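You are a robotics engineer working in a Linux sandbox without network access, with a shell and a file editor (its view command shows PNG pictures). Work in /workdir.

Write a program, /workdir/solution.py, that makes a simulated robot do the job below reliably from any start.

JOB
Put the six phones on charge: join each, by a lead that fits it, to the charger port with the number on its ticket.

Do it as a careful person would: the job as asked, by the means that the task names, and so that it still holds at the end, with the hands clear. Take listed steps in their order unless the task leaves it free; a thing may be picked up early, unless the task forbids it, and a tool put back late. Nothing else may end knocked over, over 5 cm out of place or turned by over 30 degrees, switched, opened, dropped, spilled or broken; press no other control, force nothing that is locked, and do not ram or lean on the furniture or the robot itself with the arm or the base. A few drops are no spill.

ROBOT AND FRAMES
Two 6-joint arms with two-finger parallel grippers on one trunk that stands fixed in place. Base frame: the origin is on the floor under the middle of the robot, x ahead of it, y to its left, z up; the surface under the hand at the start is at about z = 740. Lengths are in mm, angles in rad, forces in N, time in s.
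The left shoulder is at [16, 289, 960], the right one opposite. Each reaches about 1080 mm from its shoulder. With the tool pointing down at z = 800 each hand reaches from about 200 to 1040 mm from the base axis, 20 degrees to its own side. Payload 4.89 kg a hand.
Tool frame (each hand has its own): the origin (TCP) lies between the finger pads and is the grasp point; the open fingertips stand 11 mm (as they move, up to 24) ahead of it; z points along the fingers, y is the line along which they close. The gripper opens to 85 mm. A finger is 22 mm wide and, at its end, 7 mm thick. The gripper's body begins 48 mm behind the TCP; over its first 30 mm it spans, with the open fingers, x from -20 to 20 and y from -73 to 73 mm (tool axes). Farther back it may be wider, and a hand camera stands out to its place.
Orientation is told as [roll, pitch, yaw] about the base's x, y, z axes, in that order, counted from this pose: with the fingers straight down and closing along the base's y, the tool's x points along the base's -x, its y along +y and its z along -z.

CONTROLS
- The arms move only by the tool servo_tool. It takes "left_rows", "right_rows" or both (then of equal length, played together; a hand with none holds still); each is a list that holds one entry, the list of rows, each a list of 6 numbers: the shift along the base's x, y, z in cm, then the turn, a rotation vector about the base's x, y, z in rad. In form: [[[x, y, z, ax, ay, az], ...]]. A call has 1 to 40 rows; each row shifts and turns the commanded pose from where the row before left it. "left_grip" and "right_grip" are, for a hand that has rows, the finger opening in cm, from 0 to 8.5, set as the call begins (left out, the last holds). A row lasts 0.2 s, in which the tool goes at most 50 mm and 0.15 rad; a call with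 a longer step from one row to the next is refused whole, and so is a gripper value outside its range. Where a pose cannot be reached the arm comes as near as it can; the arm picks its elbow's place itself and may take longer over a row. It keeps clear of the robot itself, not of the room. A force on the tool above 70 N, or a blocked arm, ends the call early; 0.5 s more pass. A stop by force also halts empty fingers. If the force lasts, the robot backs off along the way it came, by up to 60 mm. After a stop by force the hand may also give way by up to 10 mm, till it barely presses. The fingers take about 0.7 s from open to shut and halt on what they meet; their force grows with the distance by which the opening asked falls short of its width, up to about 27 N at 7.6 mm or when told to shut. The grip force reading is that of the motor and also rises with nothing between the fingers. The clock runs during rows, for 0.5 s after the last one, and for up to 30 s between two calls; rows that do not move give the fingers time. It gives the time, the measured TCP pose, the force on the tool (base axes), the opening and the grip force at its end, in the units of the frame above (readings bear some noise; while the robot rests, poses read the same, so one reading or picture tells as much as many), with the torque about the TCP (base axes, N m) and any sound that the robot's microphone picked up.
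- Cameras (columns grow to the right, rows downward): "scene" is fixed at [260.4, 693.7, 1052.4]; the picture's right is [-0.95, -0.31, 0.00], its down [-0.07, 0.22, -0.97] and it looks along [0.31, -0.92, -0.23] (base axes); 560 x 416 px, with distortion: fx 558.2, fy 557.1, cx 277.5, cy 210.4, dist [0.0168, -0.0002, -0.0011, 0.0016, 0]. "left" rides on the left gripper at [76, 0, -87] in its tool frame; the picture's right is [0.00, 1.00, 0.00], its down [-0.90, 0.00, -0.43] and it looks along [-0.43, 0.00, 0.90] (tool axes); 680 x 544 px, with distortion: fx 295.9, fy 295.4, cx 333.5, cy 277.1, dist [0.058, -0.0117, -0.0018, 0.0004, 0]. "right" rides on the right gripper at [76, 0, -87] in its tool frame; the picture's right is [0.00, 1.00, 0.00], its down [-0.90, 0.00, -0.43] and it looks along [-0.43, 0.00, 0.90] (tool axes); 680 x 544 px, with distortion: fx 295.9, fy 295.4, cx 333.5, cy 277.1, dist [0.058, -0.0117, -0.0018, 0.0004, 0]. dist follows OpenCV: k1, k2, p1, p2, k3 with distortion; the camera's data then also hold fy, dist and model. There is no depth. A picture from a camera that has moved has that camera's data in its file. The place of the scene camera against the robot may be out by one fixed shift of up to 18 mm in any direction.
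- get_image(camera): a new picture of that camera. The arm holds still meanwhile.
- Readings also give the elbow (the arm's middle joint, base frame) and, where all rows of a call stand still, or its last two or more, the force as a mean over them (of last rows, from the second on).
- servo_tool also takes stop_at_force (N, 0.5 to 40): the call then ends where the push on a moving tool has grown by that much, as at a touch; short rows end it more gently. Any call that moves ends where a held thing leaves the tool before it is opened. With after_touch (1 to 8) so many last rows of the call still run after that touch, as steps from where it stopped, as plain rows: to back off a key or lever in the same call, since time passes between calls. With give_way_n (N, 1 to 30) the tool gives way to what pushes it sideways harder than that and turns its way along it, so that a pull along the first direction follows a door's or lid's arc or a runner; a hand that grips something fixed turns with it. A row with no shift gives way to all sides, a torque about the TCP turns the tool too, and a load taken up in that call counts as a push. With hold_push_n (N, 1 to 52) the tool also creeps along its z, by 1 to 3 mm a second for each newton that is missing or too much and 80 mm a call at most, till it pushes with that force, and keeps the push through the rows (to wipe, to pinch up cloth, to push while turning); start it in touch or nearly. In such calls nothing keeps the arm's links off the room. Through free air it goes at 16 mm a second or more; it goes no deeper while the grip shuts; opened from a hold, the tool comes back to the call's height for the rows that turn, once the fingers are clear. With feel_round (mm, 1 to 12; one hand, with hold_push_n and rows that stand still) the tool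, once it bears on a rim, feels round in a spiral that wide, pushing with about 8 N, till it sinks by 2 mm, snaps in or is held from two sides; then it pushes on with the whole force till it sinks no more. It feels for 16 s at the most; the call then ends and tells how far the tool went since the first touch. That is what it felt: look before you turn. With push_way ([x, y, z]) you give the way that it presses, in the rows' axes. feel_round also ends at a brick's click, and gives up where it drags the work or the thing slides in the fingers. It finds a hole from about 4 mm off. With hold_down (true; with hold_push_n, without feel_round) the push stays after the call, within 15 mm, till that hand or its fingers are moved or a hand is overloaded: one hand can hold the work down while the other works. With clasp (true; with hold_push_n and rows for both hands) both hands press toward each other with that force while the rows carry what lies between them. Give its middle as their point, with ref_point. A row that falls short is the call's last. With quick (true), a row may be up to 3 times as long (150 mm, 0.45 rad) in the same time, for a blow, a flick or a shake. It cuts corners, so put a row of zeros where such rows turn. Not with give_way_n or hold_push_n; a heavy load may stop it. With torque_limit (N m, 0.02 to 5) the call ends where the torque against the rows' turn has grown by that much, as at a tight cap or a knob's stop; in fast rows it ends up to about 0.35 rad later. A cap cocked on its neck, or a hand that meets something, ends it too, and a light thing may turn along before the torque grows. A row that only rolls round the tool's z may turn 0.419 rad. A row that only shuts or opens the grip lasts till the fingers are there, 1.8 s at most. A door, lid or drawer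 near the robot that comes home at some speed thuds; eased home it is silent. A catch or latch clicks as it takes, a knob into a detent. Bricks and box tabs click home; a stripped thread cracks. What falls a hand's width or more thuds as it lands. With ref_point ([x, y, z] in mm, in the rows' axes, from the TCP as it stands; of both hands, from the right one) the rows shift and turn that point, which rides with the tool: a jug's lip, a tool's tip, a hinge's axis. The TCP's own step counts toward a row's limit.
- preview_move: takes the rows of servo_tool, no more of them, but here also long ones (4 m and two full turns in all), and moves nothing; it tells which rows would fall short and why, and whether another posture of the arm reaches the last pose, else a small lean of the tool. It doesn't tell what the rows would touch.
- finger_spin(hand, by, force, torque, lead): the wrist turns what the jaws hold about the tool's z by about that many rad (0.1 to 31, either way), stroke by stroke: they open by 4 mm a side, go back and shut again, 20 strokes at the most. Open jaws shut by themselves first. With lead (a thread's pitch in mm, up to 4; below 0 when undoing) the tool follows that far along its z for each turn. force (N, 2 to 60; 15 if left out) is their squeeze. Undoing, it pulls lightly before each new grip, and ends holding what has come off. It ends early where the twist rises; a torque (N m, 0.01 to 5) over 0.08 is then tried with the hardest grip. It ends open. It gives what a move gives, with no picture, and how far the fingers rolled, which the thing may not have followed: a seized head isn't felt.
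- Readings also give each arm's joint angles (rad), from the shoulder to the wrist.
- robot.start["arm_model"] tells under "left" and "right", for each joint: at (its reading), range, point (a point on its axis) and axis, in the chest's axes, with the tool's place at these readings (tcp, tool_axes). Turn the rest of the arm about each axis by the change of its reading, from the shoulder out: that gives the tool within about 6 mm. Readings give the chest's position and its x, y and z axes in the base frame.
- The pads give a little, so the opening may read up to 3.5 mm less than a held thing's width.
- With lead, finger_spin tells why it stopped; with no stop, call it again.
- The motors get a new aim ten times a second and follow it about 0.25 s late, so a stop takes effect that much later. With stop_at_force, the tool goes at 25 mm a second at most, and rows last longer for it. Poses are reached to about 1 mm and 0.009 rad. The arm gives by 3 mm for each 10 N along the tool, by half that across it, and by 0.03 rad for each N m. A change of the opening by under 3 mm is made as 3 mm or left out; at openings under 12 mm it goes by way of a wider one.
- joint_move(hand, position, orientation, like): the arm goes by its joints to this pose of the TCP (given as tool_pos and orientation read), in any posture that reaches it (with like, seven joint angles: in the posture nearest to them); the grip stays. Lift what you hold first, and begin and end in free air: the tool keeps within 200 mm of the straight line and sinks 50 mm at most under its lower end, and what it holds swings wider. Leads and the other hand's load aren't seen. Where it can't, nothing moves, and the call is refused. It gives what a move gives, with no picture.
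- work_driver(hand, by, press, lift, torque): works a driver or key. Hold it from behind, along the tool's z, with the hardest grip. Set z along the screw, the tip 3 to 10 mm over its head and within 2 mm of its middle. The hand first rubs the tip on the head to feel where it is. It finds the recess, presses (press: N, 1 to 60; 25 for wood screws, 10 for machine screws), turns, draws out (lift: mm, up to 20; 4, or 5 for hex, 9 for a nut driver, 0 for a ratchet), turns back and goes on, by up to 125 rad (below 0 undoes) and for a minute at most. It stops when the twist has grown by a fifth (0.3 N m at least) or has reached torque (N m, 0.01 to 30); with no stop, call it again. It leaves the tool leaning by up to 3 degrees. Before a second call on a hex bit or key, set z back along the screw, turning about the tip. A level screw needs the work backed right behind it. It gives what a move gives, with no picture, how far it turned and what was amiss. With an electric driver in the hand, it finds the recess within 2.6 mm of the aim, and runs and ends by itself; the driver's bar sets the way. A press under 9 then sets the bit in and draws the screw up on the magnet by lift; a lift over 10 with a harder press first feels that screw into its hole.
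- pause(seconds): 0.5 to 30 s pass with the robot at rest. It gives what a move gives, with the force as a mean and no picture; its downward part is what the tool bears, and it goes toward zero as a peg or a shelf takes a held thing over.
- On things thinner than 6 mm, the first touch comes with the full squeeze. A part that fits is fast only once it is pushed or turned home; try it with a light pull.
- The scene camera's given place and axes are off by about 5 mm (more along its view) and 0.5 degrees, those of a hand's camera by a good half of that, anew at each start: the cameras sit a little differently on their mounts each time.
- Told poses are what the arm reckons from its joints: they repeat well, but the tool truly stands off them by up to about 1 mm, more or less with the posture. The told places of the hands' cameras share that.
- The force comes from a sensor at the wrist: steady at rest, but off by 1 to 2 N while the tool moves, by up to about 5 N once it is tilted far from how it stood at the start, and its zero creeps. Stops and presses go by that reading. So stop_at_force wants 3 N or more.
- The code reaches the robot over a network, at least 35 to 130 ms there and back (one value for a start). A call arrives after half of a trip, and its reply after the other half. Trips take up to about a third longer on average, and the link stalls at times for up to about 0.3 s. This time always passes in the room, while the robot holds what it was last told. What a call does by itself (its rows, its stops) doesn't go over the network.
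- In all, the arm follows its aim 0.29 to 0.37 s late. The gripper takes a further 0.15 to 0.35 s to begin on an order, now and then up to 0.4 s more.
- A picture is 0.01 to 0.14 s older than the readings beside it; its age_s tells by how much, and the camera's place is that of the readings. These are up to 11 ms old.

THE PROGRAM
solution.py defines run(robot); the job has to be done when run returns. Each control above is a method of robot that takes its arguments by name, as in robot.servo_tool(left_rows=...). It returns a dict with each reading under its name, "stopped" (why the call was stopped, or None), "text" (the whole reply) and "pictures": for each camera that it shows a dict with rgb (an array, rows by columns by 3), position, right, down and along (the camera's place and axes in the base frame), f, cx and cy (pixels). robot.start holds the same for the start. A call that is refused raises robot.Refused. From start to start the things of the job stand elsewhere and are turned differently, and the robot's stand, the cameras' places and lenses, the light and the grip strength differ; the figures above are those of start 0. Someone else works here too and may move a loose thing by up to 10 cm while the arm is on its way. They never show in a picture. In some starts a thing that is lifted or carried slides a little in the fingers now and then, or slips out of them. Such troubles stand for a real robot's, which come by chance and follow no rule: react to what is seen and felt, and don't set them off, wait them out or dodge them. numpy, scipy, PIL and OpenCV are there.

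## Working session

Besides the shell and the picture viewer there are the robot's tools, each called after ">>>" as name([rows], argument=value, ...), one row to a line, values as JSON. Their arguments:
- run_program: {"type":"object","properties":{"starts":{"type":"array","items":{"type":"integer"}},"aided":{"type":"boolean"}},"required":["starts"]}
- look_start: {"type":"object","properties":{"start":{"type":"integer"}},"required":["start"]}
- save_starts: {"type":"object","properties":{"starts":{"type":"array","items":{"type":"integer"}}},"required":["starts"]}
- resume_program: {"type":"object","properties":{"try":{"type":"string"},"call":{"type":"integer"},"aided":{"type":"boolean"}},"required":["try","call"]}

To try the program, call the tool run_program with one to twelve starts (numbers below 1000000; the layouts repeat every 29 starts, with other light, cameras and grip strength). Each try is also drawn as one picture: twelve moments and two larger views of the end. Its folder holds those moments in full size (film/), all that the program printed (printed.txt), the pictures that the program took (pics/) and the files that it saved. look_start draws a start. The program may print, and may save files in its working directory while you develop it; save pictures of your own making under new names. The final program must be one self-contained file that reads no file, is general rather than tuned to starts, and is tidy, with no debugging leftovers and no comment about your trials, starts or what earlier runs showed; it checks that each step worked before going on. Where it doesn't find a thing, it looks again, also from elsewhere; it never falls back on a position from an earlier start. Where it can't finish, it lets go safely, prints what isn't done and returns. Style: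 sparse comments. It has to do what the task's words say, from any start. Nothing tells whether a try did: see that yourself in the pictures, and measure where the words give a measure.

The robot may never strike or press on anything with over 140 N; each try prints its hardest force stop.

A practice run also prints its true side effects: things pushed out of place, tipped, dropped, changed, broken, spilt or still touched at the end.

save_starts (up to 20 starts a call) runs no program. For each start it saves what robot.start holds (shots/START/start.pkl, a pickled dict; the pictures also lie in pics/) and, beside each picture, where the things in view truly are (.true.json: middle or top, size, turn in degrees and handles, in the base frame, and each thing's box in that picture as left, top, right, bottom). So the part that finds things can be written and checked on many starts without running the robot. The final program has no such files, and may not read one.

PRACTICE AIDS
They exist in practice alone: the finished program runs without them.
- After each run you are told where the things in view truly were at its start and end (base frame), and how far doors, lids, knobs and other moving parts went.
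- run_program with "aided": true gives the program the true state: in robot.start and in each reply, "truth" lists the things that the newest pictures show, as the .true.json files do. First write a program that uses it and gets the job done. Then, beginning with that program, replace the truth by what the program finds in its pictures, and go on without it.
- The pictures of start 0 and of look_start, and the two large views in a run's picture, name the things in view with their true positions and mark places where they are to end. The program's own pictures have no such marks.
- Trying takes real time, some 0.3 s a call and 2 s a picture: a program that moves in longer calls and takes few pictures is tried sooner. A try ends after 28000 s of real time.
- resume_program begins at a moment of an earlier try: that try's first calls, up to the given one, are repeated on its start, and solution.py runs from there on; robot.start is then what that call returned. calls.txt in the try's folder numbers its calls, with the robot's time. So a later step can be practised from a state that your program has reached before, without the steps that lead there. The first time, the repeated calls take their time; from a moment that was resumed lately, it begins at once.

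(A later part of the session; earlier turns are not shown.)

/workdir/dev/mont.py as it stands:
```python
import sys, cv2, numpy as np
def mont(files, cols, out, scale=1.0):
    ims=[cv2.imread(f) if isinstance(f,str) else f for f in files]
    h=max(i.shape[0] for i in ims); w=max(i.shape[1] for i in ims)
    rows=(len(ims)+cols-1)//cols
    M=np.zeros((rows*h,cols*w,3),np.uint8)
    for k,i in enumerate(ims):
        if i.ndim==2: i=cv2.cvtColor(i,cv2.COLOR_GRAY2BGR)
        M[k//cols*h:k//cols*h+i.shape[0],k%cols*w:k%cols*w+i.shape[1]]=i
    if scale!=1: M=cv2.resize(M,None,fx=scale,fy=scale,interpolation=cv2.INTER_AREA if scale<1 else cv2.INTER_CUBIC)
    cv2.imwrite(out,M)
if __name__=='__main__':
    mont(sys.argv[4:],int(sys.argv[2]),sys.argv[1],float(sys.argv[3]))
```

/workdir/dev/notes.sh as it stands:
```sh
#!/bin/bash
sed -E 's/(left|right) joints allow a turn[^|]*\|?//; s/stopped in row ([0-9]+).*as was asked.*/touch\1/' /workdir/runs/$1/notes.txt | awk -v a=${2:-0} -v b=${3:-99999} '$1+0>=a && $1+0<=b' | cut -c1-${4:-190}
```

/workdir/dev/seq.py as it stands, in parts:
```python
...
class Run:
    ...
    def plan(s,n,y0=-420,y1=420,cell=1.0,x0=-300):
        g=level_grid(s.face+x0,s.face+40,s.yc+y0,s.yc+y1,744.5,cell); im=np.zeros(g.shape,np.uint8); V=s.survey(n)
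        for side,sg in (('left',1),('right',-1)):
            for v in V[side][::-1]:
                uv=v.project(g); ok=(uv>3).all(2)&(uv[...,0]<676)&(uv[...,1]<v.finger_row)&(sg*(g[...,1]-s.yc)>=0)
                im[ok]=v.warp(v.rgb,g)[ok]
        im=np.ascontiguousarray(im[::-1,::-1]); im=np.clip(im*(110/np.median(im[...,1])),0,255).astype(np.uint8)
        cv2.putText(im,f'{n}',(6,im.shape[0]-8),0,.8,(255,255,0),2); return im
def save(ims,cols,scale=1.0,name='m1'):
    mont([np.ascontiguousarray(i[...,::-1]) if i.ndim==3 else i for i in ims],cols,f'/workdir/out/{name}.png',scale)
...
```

>>> run_program(starts=[21,25,1,5,8,10,13,2,4,6,50,54], aided=true)

```text
start 21: the program ran to its end; ended at 792 s after 519 calls; force stops 0; side effects: none; picture: runs/023_start21/film.png
truly, at the start (base frame, mm): white charging lead middle [606.0, 211.0, 742.0]; wide plug middle [707.0, 191.0, 744.0], turned -87.0 degrees; small flat plug middle [703.0, 243.0, 744.0], turned -87.0 degrees; black charging lead middle [608.0, 108.0, 742.0]; wide plug middle [706.0, 78.0, 744.0], turned -93.0 degrees; round pin plug middle [711.0, 130.0, 744.0], turned -93.0 degrees; white charging lead middle [631.0, -22.0, 742.0]; wide plug middle [726.0, -62.0, 744.0], turned -99.0 degrees; small flat plug middle [732.0, -11.0, 744.0], turned -99.0 degrees; white charging lead middle [607.0, -179.0, 742.0]; wide plug middle [689.0, -119.0, 744.0], turned -69.0 degrees; small flat plug middle [707.0, -168.0, 744.0], turned -69.0 degrees; black charging lead middle [628.0, -306.0, 742.0]; wide plug middle [711.0, -256.0, 744.0], turned -78.0 degrees; round pin plug middle [736.0, -302.0, 744.0], turned -75.0 degrees; white charging lead middle [609.0, -349.0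, 744.0]
truly, at the end (base frame, mm): white charging lead middle [695.0, 110.0, 766.0]; wide plug middle [765.0, -25.0, 772.0], turned -90.0 degrees; small flat plug middle [764.0, 245.0, 772.0], turned -90.0 degrees; black charging lead middle [685.0, 36.0, 762.0]; wide plug middle [765.0, -85.0, 772.0], turned -90.0 degrees; round pin plug middle [767.0, 159.0, 772.0], turned -88.0 degrees; white charging lead middle [666.0, 45.0, 755.0]; wide plug middle [765.0, 5.0, 772.0], turned -91.0 degrees; small flat plug middle [763.0, 77.0, 772.0], turned -89.0 degrees; white charging lead middle [672.0, -137.0, 755.0]; wide plug middle [765.0, -55.0, 772.0], turned -88.0 degrees; small flat plug middle [763.0, -218.0, 772.0], turned -90.0 degrees; black charging lead middle [671.0, -223.0, 756.0]; wide plug middle [765.0, -145.0, 772.0], turned -89.0 degrees; round pin plug middle [767.0, -300.0, 772.0], turned -90.0 degrees; white charging lead middle [696.0, -250.0, 765.0]
calls 519 real 1520 cpu 86

start 25: the program ran to its end; ended at 973 s after 713 calls; force stops 0; side effects: none; picture: runs/023_start25/film.png
truly, at the start (base frame, mm): white charging lead middle [748.0, 171.0, 742.0]; wide plug middle [850.0, 185.0, 744.0], turned -67.0 degrees; small flat plug middle [829.0, 233.0, 744.0], turned -67.0 degrees; black charging lead middle [708.0, 66.0, 743.0]; wide plug middle [809.0, 47.0, 745.0], turned -87.0 degrees; round pin plug middle [809.0, 97.0, 744.0], turned -85.0 degrees; white charging lead middle [750.0, 12.0, 743.0]; wide plug middle [827.0, -57.0, 744.0], turned -116.0 degrees; small flat plug middle [849.0, -9.0, 744.0], turned -117.0 degrees; white charging lead middle [706.0, -170.0, 742.0]; wide plug middle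 [798.0, -126.0, 744.0], turned -80.0 degrees; small flat plug middle [807.0, -178.0, 744.0], turned -80.0 degrees; black charging lead middle [736.0, -263.0, 742.0]; wide plug middle [834.0, -232.0, 744.0], turned -87.0 degrees; round pin plug middle [838.0, -284.0, 744.0], turned -87.0 degrees; white charging lead middle [626.0, -415.0, 742.0]
truly, at the end (base frame, mm): white charging lead middle [795.0, 109.0, 766.0]; wide plug middle [865.0, -25.0, 772.0], turned -90.0 degrees; small flat plug middle [864.0, 244.0, 772.0], turned -89.0 degrees; black charging lead middle [668.0, 39.0, 744.0]; wide plug middle [729.0, 107.0, 747.0], turned -36.0 degrees; round pin plug middle [745.0, 93.0, 744.0], turned -73.0 degrees; white charging lead middle [766.0, 49.0, 760.0]; wide plug middle [865.0, 5.0, 772.0], turned -92.0 degrees; small flat plug middle [863.0, 78.0, 772.0], turned -90.0 degrees; white charging lead middle [772.0, -137.0, 756.0]; wide plug middle [865.0, -55.0, 772.0], turned -88.0 degrees; small flat plug middle [864.0, -218.0, 772.0], turned -90.0 degrees; black charging lead middle [771.0, -223.0, 756.0]; wide plug middle [865.0, -145.0, 772.0], turned -89.0 degrees; round pin plug middle [867.0, -300.0, 772.0], turned -90.0 degrees; white charging lead middle [796.0, -251.0, 765.0]
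Phone 4 is not on charge.
calls 713 real 1811 cpu 168

start 1: the program ran to its end; ended at 726 s after 470 calls; force stops 0; side effects: none; picture: runs/023_start1/film.png
truly, at the start (base frame, mm): white charging lead middle [613.0, 202.0, 742.0]; wide plug middle [713.0, 229.0, 744.0], turned -60.0 degrees; small flat plug middle [686.0, 274.0, 744.0], turned -60.0 degrees; black charging lead middle [545.0, 80.0, 742.0]; wide plug middle [642.0, 44.0, 744.0], turned -96.0 degrees; round pin plug middle [650.0, 95.0, 744.0], turned -96.0 degrees; white charging lead middle [575.0, -73.0, 742.0]; wide plug middle [677.0, -68.0, 744.0], turned -72.0 degrees; small flat plug middle [660.0, -19.0, 744.0], turned -72.0 degrees; white charging lead middle [644.0, -100.0, 744.0]; wide plug middle [745.0, -67.0, 744.0], turned -107.0 degrees; small flat plug middle [729.0, -116.0, 744.0], turned -107.0 degrees; black charging lead middle [621.0, -322.0, 742.0]; wide plug middle [702.0, -259.0, 744.0], turned -67.0 degrees; round pin plug middle [724.0, -306.0, 744.0], turned -67.0 degrees; white charging lead middle [515.0, -362.0, 743.0]
truly, at the end (base frame, mm): white charging lead middle [695.0, 110.0, 766.0]; wide plug middle [765.0, -25.0, 772.0], turned -90.0 degrees; small flat plug middle [763.0, 245.0, 772.0], turned -90.0 degrees; black charging lead middle [687.0, 40.0, 762.0]; wide plug middle [765.0, -85.0, 772.0], turned -90.0 degrees; round pin plug middle [768.0, 159.0, 772.0], turned -89.0 degrees; white charging lead middle [667.0, 40.0, 755.0]; wide plug middle [765.0, 6.0, 772.0], turned -92.0 degrees; small flat plug middle [764.0, 77.0, 772.0], turned -90.0 degrees; white charging lead middle [677.0, -153.0, 756.0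]; wide plug middle [765.0, -55.0, 772.0], turned -88.0 degrees; small flat plug middle [762.0, -218.0, 772.0], turned -90.0 degrees; black charging lead middle [675.0, -238.0, 756.0]; wide plug middle [765.0, -145.0, 772.0], turned -90.0 degrees; round pin plug middle [766.0, -300.0, 772.0], turned -90.0 degrees; white charging lead middle [697.0, -248.0, 765.0]
calls 470 real 1349 cpu 81

start 5: the program ran to its end; ended at 601 s after 401 calls; force stops 0; side effects: none; picture: runs/023_start5/film.png
truly, at the start (base frame, mm): white charging lead middle [404.0, 198.0, 742.0]; wide plug middle [506.0, 185.0, 744.0], turned -83.0 degrees; small flat plug middle [498.0, 236.0, 744.0], turned -83.0 degrees; black charging lead middle [496.0, 169.0, 743.0]; wide plug middle [582.0, 113.0, 744.0], turned -108.0 degrees; round pin plug middle [601.0, 162.0, 744.0], turned -108.0 degrees; white charging lead middle [483.0, 53.0, 742.0]; wide plug middle [555.0, -21.0, 744.0], turned -121.0 degrees; small flat plug middle [581.0, 24.0, 744.0], turned -121.0 degrees; white charging lead middle [553.0, -140.0, 742.0]; wide plug middle [650.0, -105.0, 744.0], turned -85.0 degrees; small flat plug middle [653.0, -157.0, 744.0], turned -85.0 degrees; black charging lead middle [425.0, -171.0, 743.0]; wide plug middle [522.0, -137.0, 745.0], turned -86.0 degrees; round pin plug middle [528.0, -191.0, 744.0], turned -86.0 degrees; white charging lead middle [506.0, -335.0, 742.0]
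truly, at the end (base frame, mm): white charging lead middle [595.0, 111.0, 766.0]; wide plug middle [665.0, -25.0, 772.0], turned -90.0 degrees; small flat plug middle [663.0, 245.0, 772.0], turned -90.0 degrees; black charging lead middle [585.0, 38.0, 762.0]; wide plug middle [665.0, -85.0, 772.0], turned -90.0 degrees; round pin plug middle [667.0, 159.0, 772.0], turned -90.0 degrees; white charging lead middle [567.0, 45.0, 755.0]; wide plug middle [665.0, 5.0, 772.0], turned -91.0 degrees; small flat plug middle [664.0, 77.0, 772.0], turned -90.0 degrees; white charging lead middle [571.0, -138.0, 755.0]; wide plug middle [665.0, -56.0, 772.0], turned -88.0 degrees; small flat plug middle [663.0, -218.0, 772.0], turned -90.0 degrees; black charging lead middle [572.0, -221.0, 755.0]; wide plug middle [665.0, -145.0, 772.0], turned -88.0 degrees; round pin plug middle [668.0, -300.0, 772.0], turned -90.0 degrees; white charging lead middle [596.0, -250.0, 765.0]
calls 401 real 1132 cpu 63

start 8: the program ran to its end; ended at 651 s after 420 calls; force stops 0; side effects: none; picture: runs/023_start8/film.png
truly, at the start (base frame, mm): white charging lead middle [515.0, 226.0, 742.0]; wide plug middle [614.0, 196.0, 744.0], turned -93.0 degrees; small flat plug middle [615.0, 248.0, 744.0], turned -93.0 degrees; black charging lead middle [581.0, 142.0, 742.0]; wide plug middle [678.0, 107.0, 744.0], turned -95.0 degrees; round pin plug middle [685.0, 158.0, 744.0], turned -95.0 degrees; white charging lead middle [592.0, -12.0, 743.0]; wide plug middle [695.0, -6.0, 745.0], turned -72.0 degrees; small flat plug middle [678.0, 43.0, 744.0], turned -72.0 degrees; white charging lead middle [603.0, -89.0, 744.0]; wide plug middle [705.0, -88.0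, 744.0], turned -105.0 degrees; small flat plug middle [691.0, -138.0, 744.0], turned -105.0 degrees; black charging lead middle [600.0, -198.0, 742.0]; wide plug middle [701.0, -182.0, 744.0], turned -96.0 degrees; round pin plug middle [698.0, -234.0, 744.0], turned -96.0 degrees; white charging lead middle [578.0, -389.0, 742.0]
truly, at the end (base frame, mm): white charging lead middle [695.0, 111.0, 766.0]; wide plug middle [765.0, -25.0, 772.0], turned -90.0 degrees; small flat plug middle [764.0, 245.0, 772.0], turned -90.0 degrees; black charging lead middle [686.0, 37.0, 763.0]; wide plug middle [765.0, -85.0, 772.0], turned -91.0 degrees; round pin plug middle [768.0, 159.0, 772.0], turned -90.0 degrees; white charging lead middle [674.0, 13.0, 757.0]; wide plug middle [765.0, 5.0, 772.0], turned -90.0 degrees; small flat plug middle [764.0, 78.0, 772.0], turned -90.0 degrees; white charging lead middle [679.0, -113.0, 760.0]; wide plug middle [765.0, -56.0, 772.0], turned -89.0 degrees; small flat plug middle [764.0, -217.0, 772.0], turned -91.0 degrees; black charging lead middle [671.0, -222.0, 755.0]; wide plug middle [765.0, -145.0, 772.0], turned -88.0 degrees; round pin plug middle [767.0, -300.0, 772.0], turned -90.0 degrees; white charging lead middle [696.0, -250.0, 766.0]
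calls 420 real 1144 cpu 69

start 10: the program ran to its end; ended at 585 s after 381 calls; force stops 0; side effects: none; picture: runs/023_start10/film.png
truly, at the start (base frame, mm): white charging lead middle [475.0, 251.0, 742.0]; wide plug middle [571.0, 214.0, 744.0], turned -97.0 degrees; small flat plug middle [576.0, 265.0, 744.0], turned -97.0 degrees; black charging lead middle [540.0, 64.0, 742.0]; wide plug middle [643.0, 62.0, 744.0], turned -76.0 degrees; round pin plug middle [634.0, 113.0, 744.0], turned -76.0 degrees; white charging lead middle [540.0, -43.0, 747.0]; wide plug middle [643.0, -38.0, 745.0], turned -70.0 degrees; small flat plug middle [625.0, 11.0, 744.0], turned -70.0 degrees; white charging lead middle [470.0, -56.0, 742.0]; wide plug middle [571.0, -70.0, 744.0], turned -113.0 degrees; small flat plug middle [550.0, -118.0, 744.0], turned -112.0 degrees; black charging lead middle [556.0, -152.0, 742.0]; wide plug middle [646.0, -100.0, 744.0], turned -111.0 degrees; round pin plug middle [630.0, -149.0, 744.0], turned -111.0 degrees; white charging lead middle [444.0, -373.0, 742.0]
truly, at the end (base frame, mm): white charging lead middle [594.0, 109.0, 767.0]; wide plug middle [665.0, -25.0, 772.0], turned -90.0 degrees; small flat plug middle [663.0, 244.0, 772.0], turned -90.0 degrees; black charging lead middle [585.0, 38.0, 764.0]; wide plug middle [665.0, -84.0, 772.0], turned -92.0 degrees; round pin plug middle [668.0, 159.0, 772.0], turned -89.0 degrees; white charging lead middle [567.0, 44.0, 757.0]; wide plug middle [665.0, 5.0, 772.0], turned -90.0 degrees; small flat plug middle [664.0, 78.0, 772.0], turned -90.0 degrees; white charging lead middle [572.0, -136.0, 755.0]; wide plug middle [665.0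, -56.0, 772.0], turned -87.0 degrees; small flat plug middle [663.0, -218.0, 772.0], turned -90.0 degrees; black charging lead middle [580.0, -245.0, 756.0]; wide plug middle [665.0, -146.0, 772.0], turned -87.0 degrees; round pin plug middle [668.0, -300.0, 772.0], turned -91.0 degrees; white charging lead middle [596.0, -251.0, 764.0]
calls 381 real 1139 cpu 60

start 13: the program ran to its end; ended at 1215 s after 905 calls; force stops 0; side effects: none; picture: runs/023_start13/film.png
truly, at the start (base frame, mm): white charging lead middle [646.0, 264.0, 742.0]; wide plug middle [726.0, 199.0, 744.0], turned -115.0 degrees; small flat plug middle [746.0, 246.0, 744.0], turned -115.0 degrees; black charging lead middle [649.0, 102.0, 742.0]; wide plug middle [749.0, 76.0, 744.0], turned -90.0 degrees; round pin plug middle [751.0, 128.0, 744.0], turned -90.0 degrees; white charging lead middle [594.0, -63.0, 743.0]; wide plug middle [697.0, -58.0, 744.0], turned -73.0 degrees; small flat plug middle [681.0, -9.0, 744.0], turned -73.0 degrees; white charging lead middle [563.0, -131.0, 743.0]; wide plug middle [663.0, -110.0, 745.0], turned -93.0 degrees; small flat plug middle [660.0, -162.0, 744.0], turned -93.0 degrees; black charging lead middle [601.0, -318.0, 742.0]; wide plug middle [681.0, -255.0, 744.0], turned -66.0 degrees; round pin plug middle [705.0, -301.0, 744.0], turned -66.0 degrees; white charging lead middle [560.0, -415.0, 742.0]
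truly, at the end (base frame, mm): white charging lead middle [695.0, 60.0, 765.0]; wide plug middle [765.0, -75.0, 772.0], turned -90.0 degrees; small flat plug middle [764.0, 195.0, 772.0], turned -90.0 degrees; black charging lead middle [685.0, -13.0, 762.0]; wide plug middle [765.0, -135.0, 772.0], turned -90.0 degrees; round pin plug middle [766.0, 109.0, 772.0], turned -89.0 degrees; white charging lead middle [677.0, -39.0, 756.0]; wide plug middle [765.0, -45.0, 772.0], turned -90.0 degrees; small flat plug middle [764.0, 27.0, 772.0], turned -90.0 degrees; white charging lead middle [644.0, -203.0, 751.0]; wide plug middle [691.0, -83.0, 749.0], turned -76.0 degrees; small flat plug middle [764.0, -268.0, 772.0], turned -90.0 degrees; black charging lead middle [672.0, -273.0, 755.0]; wide plug middle [765.0, -195.0, 772.0], turned -90.0 degrees; round pin plug middle [768.0, -350.0, 772.0], turned -90.0 degrees; white charging lead middle [696.0, -300.0, 766.0]
Phone 3 is not on charge.
calls 905 real 2301 cpu 166

start 2: the program ran to its end; ended at 712 s after 455 calls; force stops 0; side effects: none; picture: runs/023_start2/film.png
truly, at the start (base frame, mm): white charging lead middle [542.0, 241.0, 742.0]; wide plug middle [610.0, 164.0, 744.0], turned -124.0 degrees; small flat plug middle [638.0, 208.0, 744.0], turned -124.0 degrees; black charging lead middle [668.0, 53.0, 742.0]; wide plug middle [771.0, 42.0, 744.0], turned -82.0 degrees; round pin plug middle [765.0, 94.0, 744.0], turned -82.0 degrees; white charging lead middle [603.0, -109.0, 742.0]; wide plug middle [706.0, -104.0, 744.0], turned -72.0 degrees; small flat plug middle [689.0, -54.0, 744.0], turned -72.0 degrees; white charging lead middle [572.0, -193.0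, 742.0]; wide plug middle [671.0, -164.0, 744.0], turned -89.0 degrees; small flat plug middle [670.0, -216.0, 744.0], turned -89.0 degrees; black charging lead middle [647.0, -245.0, 742.0]; wide plug middle [750.0, -221.0, 744.0], turned -119.0 degrees; round pin plug middle [727.0, -267.0, 744.0], turned -119.0 degrees; white charging lead middle [620.0, -465.0, 742.0]
truly, at the end (base frame, mm): white charging lead middle [695.0, 61.0, 766.0]; wide plug middle [765.0, -75.0, 772.0], turned -90.0 degrees; small flat plug middle [764.0, 195.0, 772.0], turned -90.0 degrees; black charging lead middle [686.0, -13.0, 763.0]; wide plug middle [765.0, -135.0, 772.0], turned -91.0 degrees; round pin plug middle [767.0, 110.0, 772.0], turned -90.0 degrees; white charging lead middle [667.0, -6.0, 756.0]; wide plug middle [765.0, -44.0, 772.0], turned -92.0 degrees; small flat plug middle [763.0, 28.0, 772.0], turned -90.0 degrees; white charging lead middle [672.0, -190.0, 755.0]; wide plug middle [765.0, -106.0, 772.0], turned -88.0 degrees; small flat plug middle [764.0, -269.0, 772.0], turned -90.0 degrees; black charging lead middle [678.0, -292.0, 756.0]; wide plug middle [765.0, -195.0, 772.0], turned -89.0 degrees; round pin plug middle [766.0, -350.0, 772.0], turned -90.0 degrees; white charging lead middle [697.0, -300.0, 765.0]
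calls 455 real 1253 cpu 85

start 4: the program ran to its end; ended at 717 s after 451 calls; force stops 0; side effects: none; picture: runs/023_start4/film.png
truly, at the start (base frame, mm): white charging lead middle [565.0, 253.0, 742.0]; wide plug middle [660.0, 214.0, 744.0], turned -98.0 degrees; small flat plug middle [666.0, 265.0, 744.0], turned -98.0 degrees; black charging lead middle [540.0, 79.0, 742.0]; wide plug middle [643.0, 74.0, 744.0], turned -78.0 degrees; round pin plug middle [634.0, 126.0, 744.0], turned -78.0 degrees; white charging lead middle [613.0, 26.0, 744.0]; wide plug middle [701.0, -2.0, 744.0], turned -110.0 degrees; small flat plug middle [718.0, 47.0, 744.0], turned -110.0 degrees; white charging lead middle [631.0, -44.0, 742.0]; wide plug middle [732.0, -56.0, 744.0], turned -111.0 degrees; small flat plug middle [712.0, -104.0, 744.0], turned -111.0 degrees; black charging lead middle [553.0, -161.0, 742.0]; wide plug middle [654.0, -143.0, 744.0], turned -94.0 degrees; round pin plug middle [652.0, -195.0, 744.0], turned -94.0 degrees; white charging lead middle [646.0, -415.0, 742.0]
truly, at the end (base frame, mm): white charging lead middle [694.0, 110.0, 766.0]; wide plug middle [765.0, -25.0, 772.0], turned -90.0 degrees; small flat plug middle [762.0, 244.0, 772.0], turned -90.0 degrees; black charging lead middle [686.0, 39.0, 762.0]; wide plug middle [765.0, -84.0, 772.0], turned -92.0 degrees; round pin plug middle [768.0, 160.0, 772.0], turned -90.0 degrees; white charging lead middle [672.0, 16.0, 757.0]; wide plug middle [765.0, 5.0, 772.0], turned -90.0 degrees; small flat plug middle [764.0, 78.0, 772.0], turned -90.0 degrees; white charging lead middle [672.0, -136.0, 755.0]; wide plug middle [765.0,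 -55.0, 771.0], turned -90.0 degrees; small flat plug middle [764.0, -217.0, 772.0], turned -90.0 degrees; black charging lead middle [671.0, -221.0, 755.0]; wide plug middle [765.0, -145.0, 772.0], turned -88.0 degrees; round pin plug middle [767.0, -300.0, 772.0], turned -90.0 degrees; white charging lead middle [695.0, -250.0, 765.0]
calls 451 real 1304 cpu 92

start 6: the program ran to its end; ended at 715 s after 448 calls; force stops 0; side effects: none; picture: runs/023_start6/film.png
truly, at the start (base frame, mm): white charging lead middle [725.0, 306.0, 742.0]; wide plug middle [809.0, 246.0, 744.0], turned -111.0 degrees; small flat plug middle [827.0, 295.0, 744.0], turned -111.0 degrees; black charging lead middle [717.0, 61.0, 743.0]; wide plug middle [820.0, 66.0, 744.0], turned -74.0 degrees; round pin plug middle [807.0, 116.0, 744.0], turned -73.0 degrees; white charging lead middle [698.0, -4.0, 743.0]; wide plug middle [799.0, -23.0, 744.0], turned -87.0 degrees; small flat plug middle [794.0, 29.0, 745.0], turned -86.0 degrees; white charging lead middle [693.0, -110.0, 742.0]; wide plug middle [785.0, -64.0, 744.0], turned -78.0 degrees; small flat plug middle [794.0, -115.0, 744.0], turned -78.0 degrees; black charging lead middle [658.0, -298.0, 742.0]; wide plug middle [740.0, -237.0, 744.0], turned -68.0 degrees; round pin plug middle [762.0, -284.0, 744.0], turned -68.0 degrees; white charging lead middle [621.0, -395.0, 742.0]
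truly, at the end (base frame, mm): white charging lead middle [746.0, 110.0, 763.0]; wide plug middle [815.0, -25.0, 772.0], turned -90.0 degrees; small flat plug middle [813.0, 245.0, 772.0], turned -90.0 degrees; black charging lead middle [739.0, 36.0, 755.0]; wide plug middle [815.0, -85.0, 772.0], turned -90.0 degrees; round pin plug middle [818.0, 161.0, 772.0], turned -90.0 degrees; white charging lead middle [760.0, -7.0, 764.0]; wide plug middle [815.0, 5.0, 772.0], turned -90.0 degrees; small flat plug middle [813.0, 78.0, 772.0], turned -90.0 degrees; white charging lead middle [723.0, -137.0, 754.0]; wide plug middle [815.0, -55.0, 772.0], turned -90.0 degrees; small flat plug middle [814.0, -218.0, 772.0], turned -90.0 degrees; black charging lead middle [722.0, -223.0, 755.0]; wide plug middle [815.0, -144.0, 772.0], turned -90.0 degrees; round pin plug middle [818.0, -299.0, 772.0], turned -90.0 degrees; white charging lead middle [745.0, -249.0, 766.0]
calls 448 real 1226 cpu 77

start 50: the program ran to its end; ended at 667 s after 446 calls; force stops 0; side effects: none; picture: runs/023_start50/film.png
truly, at the start (base frame, mm): white charging lead middle [606.0, 211.0, 742.0]; wide plug middle [707.0, 191.0, 744.0], turned -87.0 degrees; small flat plug middle [703.0, 243.0, 744.0], turned -87.0 degrees; black charging lead middle [608.0, 109.0, 742.0]; wide plug middle [706.0, 78.0, 744.0], turned -93.0 degrees; round pin plug middle [711.0, 130.0, 744.0], turned -93.0 degrees; white charging lead middle [631.0, -21.0, 742.0]; wide plug middle [726.0, -62.0, 744.0], turned -99.0 degrees; small flat plug middle [732.0, -10.0, 744.0], turned -99.0 degrees; white charging lead middle [607.0, -179.0, 742.0]; wide plug middle [689.0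, -118.0, 744.0], turned -69.0 degrees; small flat plug middle [707.0, -167.0, 744.0], turned -69.0 degrees; black charging lead middle [628.0, -306.0, 742.0]; wide plug middle [711.0, -255.0, 744.0], turned -78.0 degrees; round pin plug middle [736.0, -302.0, 744.0], turned -75.0 degrees; white charging lead middle [610.0, -349.0, 744.0]
truly, at the end (base frame, mm): white charging lead middle [695.0, 110.0, 766.0]; wide plug middle [765.0, -25.0, 772.0], turned -90.0 degrees; small flat plug middle [764.0, 245.0, 772.0], turned -90.0 degrees; black charging lead middle [686.0, 37.0, 762.0]; wide plug middle [765.0, -85.0, 771.0], turned -90.0 degrees; round pin plug middle [768.0, 160.0, 772.0], turned -89.0 degrees; white charging lead middle [667.0, 43.0, 756.0]; wide plug middle [765.0, 5.0, 772.0], turned -91.0 degrees; small flat plug middle [764.0, 78.0, 772.0], turned -90.0 degrees; white charging lead middle [672.0, -137.0, 755.0]; wide plug middle [765.0, -55.0, 772.0], turned -88.0 degrees; small flat plug middle [764.0, -217.0, 772.0], turned -90.0 degrees; black charging lead middle [672.0, -223.0, 756.0]; wide plug middle [765.0, -145.0, 772.0], turned -90.0 degrees; round pin plug middle [768.0, -300.0, 772.0], turned -90.0 degrees; white charging lead middle [696.0, -250.0, 765.0]
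calls 446 real 1208 cpu 73

start 54: the program ran to its end; ended at 1045 s after 725 calls; force stops 0; side effects: none; picture: runs/023_start54/film.png
truly, at the start (base frame, mm): white charging lead middle [748.0, 171.0, 742.0]; wide plug middle [850.0, 185.0, 744.0], turned -67.0 degrees; small flat plug middle [829.0, 233.0, 744.0], turned -67.0 degrees; black charging lead middle [708.0, 66.0, 743.0]; wide plug middle [809.0, 47.0, 745.0], turned -87.0 degrees; round pin plug middle [809.0, 97.0, 744.0], turned -85.0 degrees; white charging lead middle [750.0, 12.0, 743.0]; wide plug middle [827.0, -57.0, 744.0], turned -116.0 degrees; small flat plug middle [849.0, -9.0, 744.0], turned -117.0 degrees; white charging lead middle [706.0, -170.0, 742.0]; wide plug middle [798.0, -126.0, 744.0], turned -80.0 degrees; small flat plug middle [807.0, -178.0, 744.0], turned -80.0 degrees; black charging lead middle [736.0, -263.0, 742.0]; wide plug middle [834.0, -232.0, 744.0], turned -87.0 degrees; round pin plug middle [838.0, -284.0, 744.0], turned -87.0 degrees; white charging lead middle [626.0, -415.0, 742.0]
truly, at the end (base frame, mm): white charging lead middle [794.0, 109.0, 766.0]; wide plug middle [865.0, -25.0, 772.0], turned -90.0 degrees; small flat plug middle [863.0, 244.0, 772.0], turned -90.0 degrees; black charging lead middle [695.0, 36.0, 744.0]; wide plug middle [635.0, 97.0, 746.0], turned 15.0 degrees; round pin plug middle [774.0, 109.0, 744.0], turned -54.0 degrees; white charging lead middle [767.0, 41.0, 758.0]; wide plug middle [865.0, 5.0, 772.0], turned -90.0 degrees; small flat plug middle [864.0, 78.0, 772.0], turned -90.0 degrees; white charging lead middle [772.0, -137.0, 756.0]; wide plug middle [865.0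, -55.0, 772.0], turned -90.0 degrees; small flat plug middle [863.0, -217.0, 772.0], turned -90.0 degrees; black charging lead middle [771.0, -223.0, 756.0]; wide plug middle [865.0, -145.0, 772.0], turned -89.0 degrees; round pin plug middle [867.0, -299.0, 772.0], turned -90.0 degrees; white charging lead middle [796.0, -251.0, 765.0]
Phone 4 is not on charge.
calls 725 real 1972 cpu 171
```

```bash
cd /workdir/dev; python sumry.py 023 | cut -c1-420
```

```text
1 s4a s4w 1a 1w 3w 3a 6a 6w 4a 4w 5a 5wc~ 5wc~ 5w s2wc 2a 2w | calls 
2 s4wc s5a 1a 1w s3a !centre_on_cable:the@152 s3a !centre_on_cable:the@168 s3ac 6w 6a 3a 3w 4a 4w 5a 5w 2a 2w | calls 
4 s4w !centre_on_cable:the@52 s4w !centre_on_cable:the@68 s4w !centre_on_cable:the@84 s5ac 1w 1a s5wc 6w 6a 3w[9@266] 3a 4a 4w 2a 2w 5a 5w | calls 
5 1a 1w s3ac 6w 6a 3ac~ 3w 3a 4a 4w 5a 5w 2a 2w | calls 
6 s4wc s5a s2ac 1a 1w 6a 6w 3w 3a 4w 4a 5a 5w s2wc 2a 2w | calls 
8 s5a 1w 1a s3a s3a 6w 6a 3w 3a 4a 4w 2a 2w 5a 5w | calls 
10 s4w 1a 1w 6a 6w 3w 3a 4a 4w[16@274] 5a 5w 2a 2w | calls 
13 1a 1w 6a 6w 3w !centre_on_cable:the@155 3w !centre_on_cable:the@171 3a 3wc~ 3w !close_look:the@236 3w !close_look:the@250 3w !close_look:the@264 4a 4w 5a 5w 3w !close_look:the@381 s2wc 2a s2wc 2w 3w !close_look:the@496 3w !close_look:the@510 3w !close_look:the@524 3w !close_look:the@538 3w !close_look:the@552 3w !close_look:the@566 3w !close_look:the@580 3w !close_look:the@594 3w !close_look:the@608 3w !close_look
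21 s4w 1a 1w 3a 3w 6a 6w 4a 4wc~ 4wc~ 4wc~ 4w !take:something@336 4wc~ 4w s5wc 5a 5w 2a 2w | calls 
25 s4a s4w s4wc s5a s5a 1a 1w s6w 3a 3w 6a 6w 2a 2w 5a 5w | Phone 4 is not on charge. calls 7
50 s4w 1a 1w 3a 3w 6a 6w 4a 4wc~ 4wc~ 4w 2a 2w s5wc 5a 5w | calls 
54 s4a s4w s4wc s4a s5a s5a 1a 1w s6w 3a 3w 6a 6w s2wc s4wc 2a 2w 5a 5w | Phone 4 is not on charge. calls 7
```

```bash
cd /workdir/dev; ./notes.sh 023_start25 40 200 190 | grep -v "^[0-9]* *link[12356] \|touch[0-9]*$" | head -40; for r in 25 54 13; do ls ../runs/023_start$r/state_* | sed 's/.*state_//; s/.pkl//' | sort -n | head -16| tr '\n' ' '; echo; done
python - <<'E'
from seq import *
ims=[]
for r in (25,54):
    R=Run(f'023_start{r}'); ims+=[R.plan(n,-30,310,1.0) for n in R.states[:5]]
save(ims,5)
E
```

```text
44 survey 12 plugs cpu 11 order 1:m40 3:m40 6:m40 4:m40 2:m40 5:m40
44       link4 lead4(<b.round 805.7,96.2 5d s0.72><b.wide 809.7,46.4 3d s0.74> m40)
44 clear_away <-  lead4(<b.round 805.7,96.2 5d s0.72><b.wide 809.7,46.4 3d s0.74> m40) 0
50 close <b.round 805.7,96.2 5d s0.56> TRUE round [809.0, 97.0, 744.0] 5d t0
56 take left grip([805.7  96.2] 5d w9 p0) -> table 740.5 width 8.8
61 shift -> <b.round 797.7,120.2 0d s1.00>
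67 survey 12 plugs cpu 19 order 1:m40 3:m40 6:m40 4:m40 2:m40 5:m40
67       link4 lead4(<b.round 798.0,119.1 5d s0.83><b.wide 809.7,46.4 3d s0.86> m40)
67 clear_away <-  lead4(<b.round 798.0,119.1 5d s0.83><b.wide 809.7,46.4 3d s0.86> m40) 1
73 close <b.wide 809.5,46.5 3d s0.66> TRUE wide  [809.0, 47.0, 745.0] 3d t4
79 take left grip([809.5  46.5] 3d w16 p0) -> table 740.1 width 16.0
84 shift -> <b.wide 761.5,94.5 0d s1.00>
90 survey 13 plugs cpu 26 order 1:m40 3:m40 6:m40 4:m40 2:m40 5:m40
90       link4 lead4(<b.round 796.3,119.7 10d s0.88><b.wide 772.0,95.5 24d s0.86> m40)
90       spare (<b.round 696.3,52.6 -147d s0.48>)
90 clear_away <-  lead4(<b.round 796.3,119.7 10d s0.88><b.wide 772.0,95.5 24d s0.86> m40) 1
96 close <b.wide 770.6,95.1 26d s0.53> TRUE wide  [771.0, 96.0, 746.0] 24d t5
98 centre grip([746.3  83.4] 26d w5 p0) -> grip([746.3  83.4] 20d w5 p0)
104 take left grip([746.3  83.4] 20d w5 p0) -> table 740.5 width 5.6
109 shift -> <b.wide 685.3,84.2 2d s1.00>
115 survey 12 plugs cpu 33 order 1:m40 3:m40 6:m40 2:m40 4:m40 5:m40
115       link4 lead4(<b.round 736.7,96.3 13d s0.61><b.wide 711.3,104.2 16d s0.50> m40)
115 clear_away <-  lead5(<w.flat 728.1,-398.8 23d s0.91><w.wide 707.7,-351.2 23d s0.94> m40) 0
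121 close <w.flat 727.6,-398.1 24d s0.76> TRUE round [838.0, -284.0, 744.0] 3d t0
127 take right grip([ 727.6 -398.1] 24d w12 p0) -> table 740.6 width 12.4
132 shift -> <w.flat 735.6,-382.1 0d s1.00>
138 survey 12 plugs cpu 39 order 1:m40 3:m40 6:m40 2:m40 4:m40 5:m40
138       link4 lead4(<b.round 736.5,95.7 13d s0.78><b.wide 711.4,103.9 18d s0.69> m40)
138 clear_away <-  lead5(<w.flat 736.5,-381.7 17d s0.88><w.wide 707.3,-351.6 22d s0.95> m40) 0
144 close <w.flat 736.0,-381.0 19d s0.77> TRUE round [838.0, -284.0, 744.0] 3d t0
150 take right grip([ 736. -381.] 19d w12 p0) -> table 740.7 width 12.4
155 shift -> <w.flat 760.0,-373.0 0d s1.00>
161 survey 12 plugs cpu 46 order 1:m40 3:m40 6:m40 2:m40 4:m40 5:m40
161       link4 lead4(<b.round 736.3,95.7 14d s0.70><b.wide 711.2,104.3 17d s0.66> m40)
161 plug_in <-  lead1(<w.flat 792.4,17.9 -15d s1.01><w.wide 780.1,-36.6 -20d s1.02> m40) 0
167 close <w.flat 792.8,18.1 -15d s0.88> TRUE small [791.0, 18.0, 744.0] -15d t0
172 take left grip([792.8  18.1] -15d w12 p-0.35) -> table 740.57 width 12.4
178    . l [858.5  77.7 795.4] F [-19.2   1.9   3.9] w 12.4  heard: snap
179 insert -> True
187 survey 12 plugs cpu 51 order 1:m40 3:m40 6:m40 2:m40 4:m40 5:m40
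44 67 90 115 138 161 187 212 218 224 247 273 279 285 311 317 
44 67 90 115 138 161 184 209 234 257 283 309 335 361 386 411 
44 70 96 121 147 163 179 205 230 244 258 272 298 323 349 375 
```

View /workdir/out/m1.png

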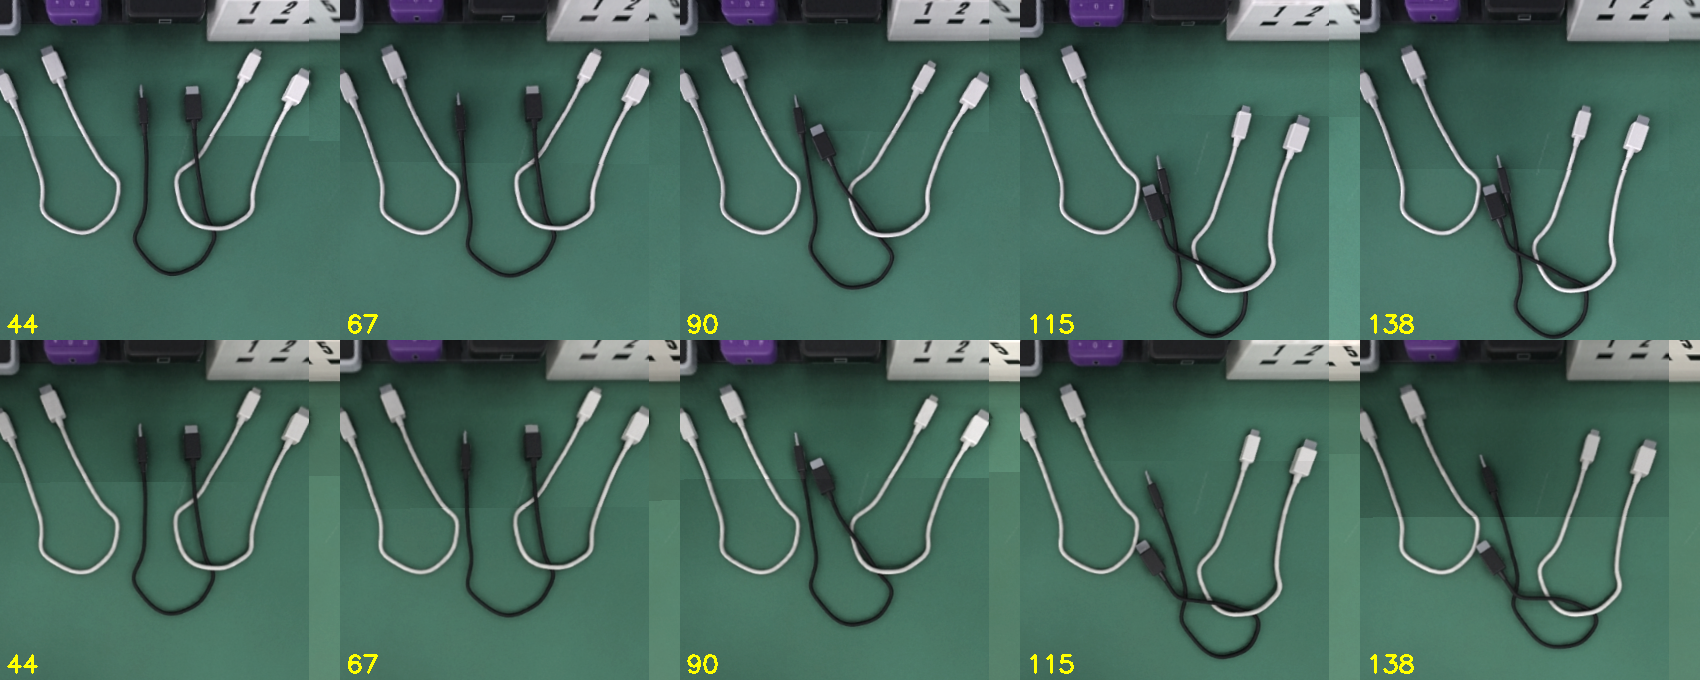

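```bash
cd /workdir/dev; wc -l core.py fixture.py chart.py tracer.py skills.py job.py harness.py; ls /workdir; ls /workdir/dev
```

```text
  198 core.py
   68 fixture.py
  185 chart.py
   57 tracer.py
  132 skills.py
  555 job.py
   87 harness.py
 1282 total
dev
out
pics
runs
shots
solution.py
start0
__pycache__
base.py
base2.py
cam.py
chart.py
cl.py
collect.py
core.py
data.py
drift.py
drift2.py
drift3.py
exp1.py
exp2.py
exp3.py
fixture.py
harness.py
ins.py
ins2.py
job.py
job_v1.py
mont.py
notes.sh
pads.py
pads2.py
seq.py
skills.py
skills_v1.py
slide.py
stub.py
sub.py
sumry.py
t1.py
t10.py
t11.py
t2.py
t3.py
t4.py
t5.py
t6.py
t7.py
t8.py
t9.py
tr.py
tracer.py
v1.py
```

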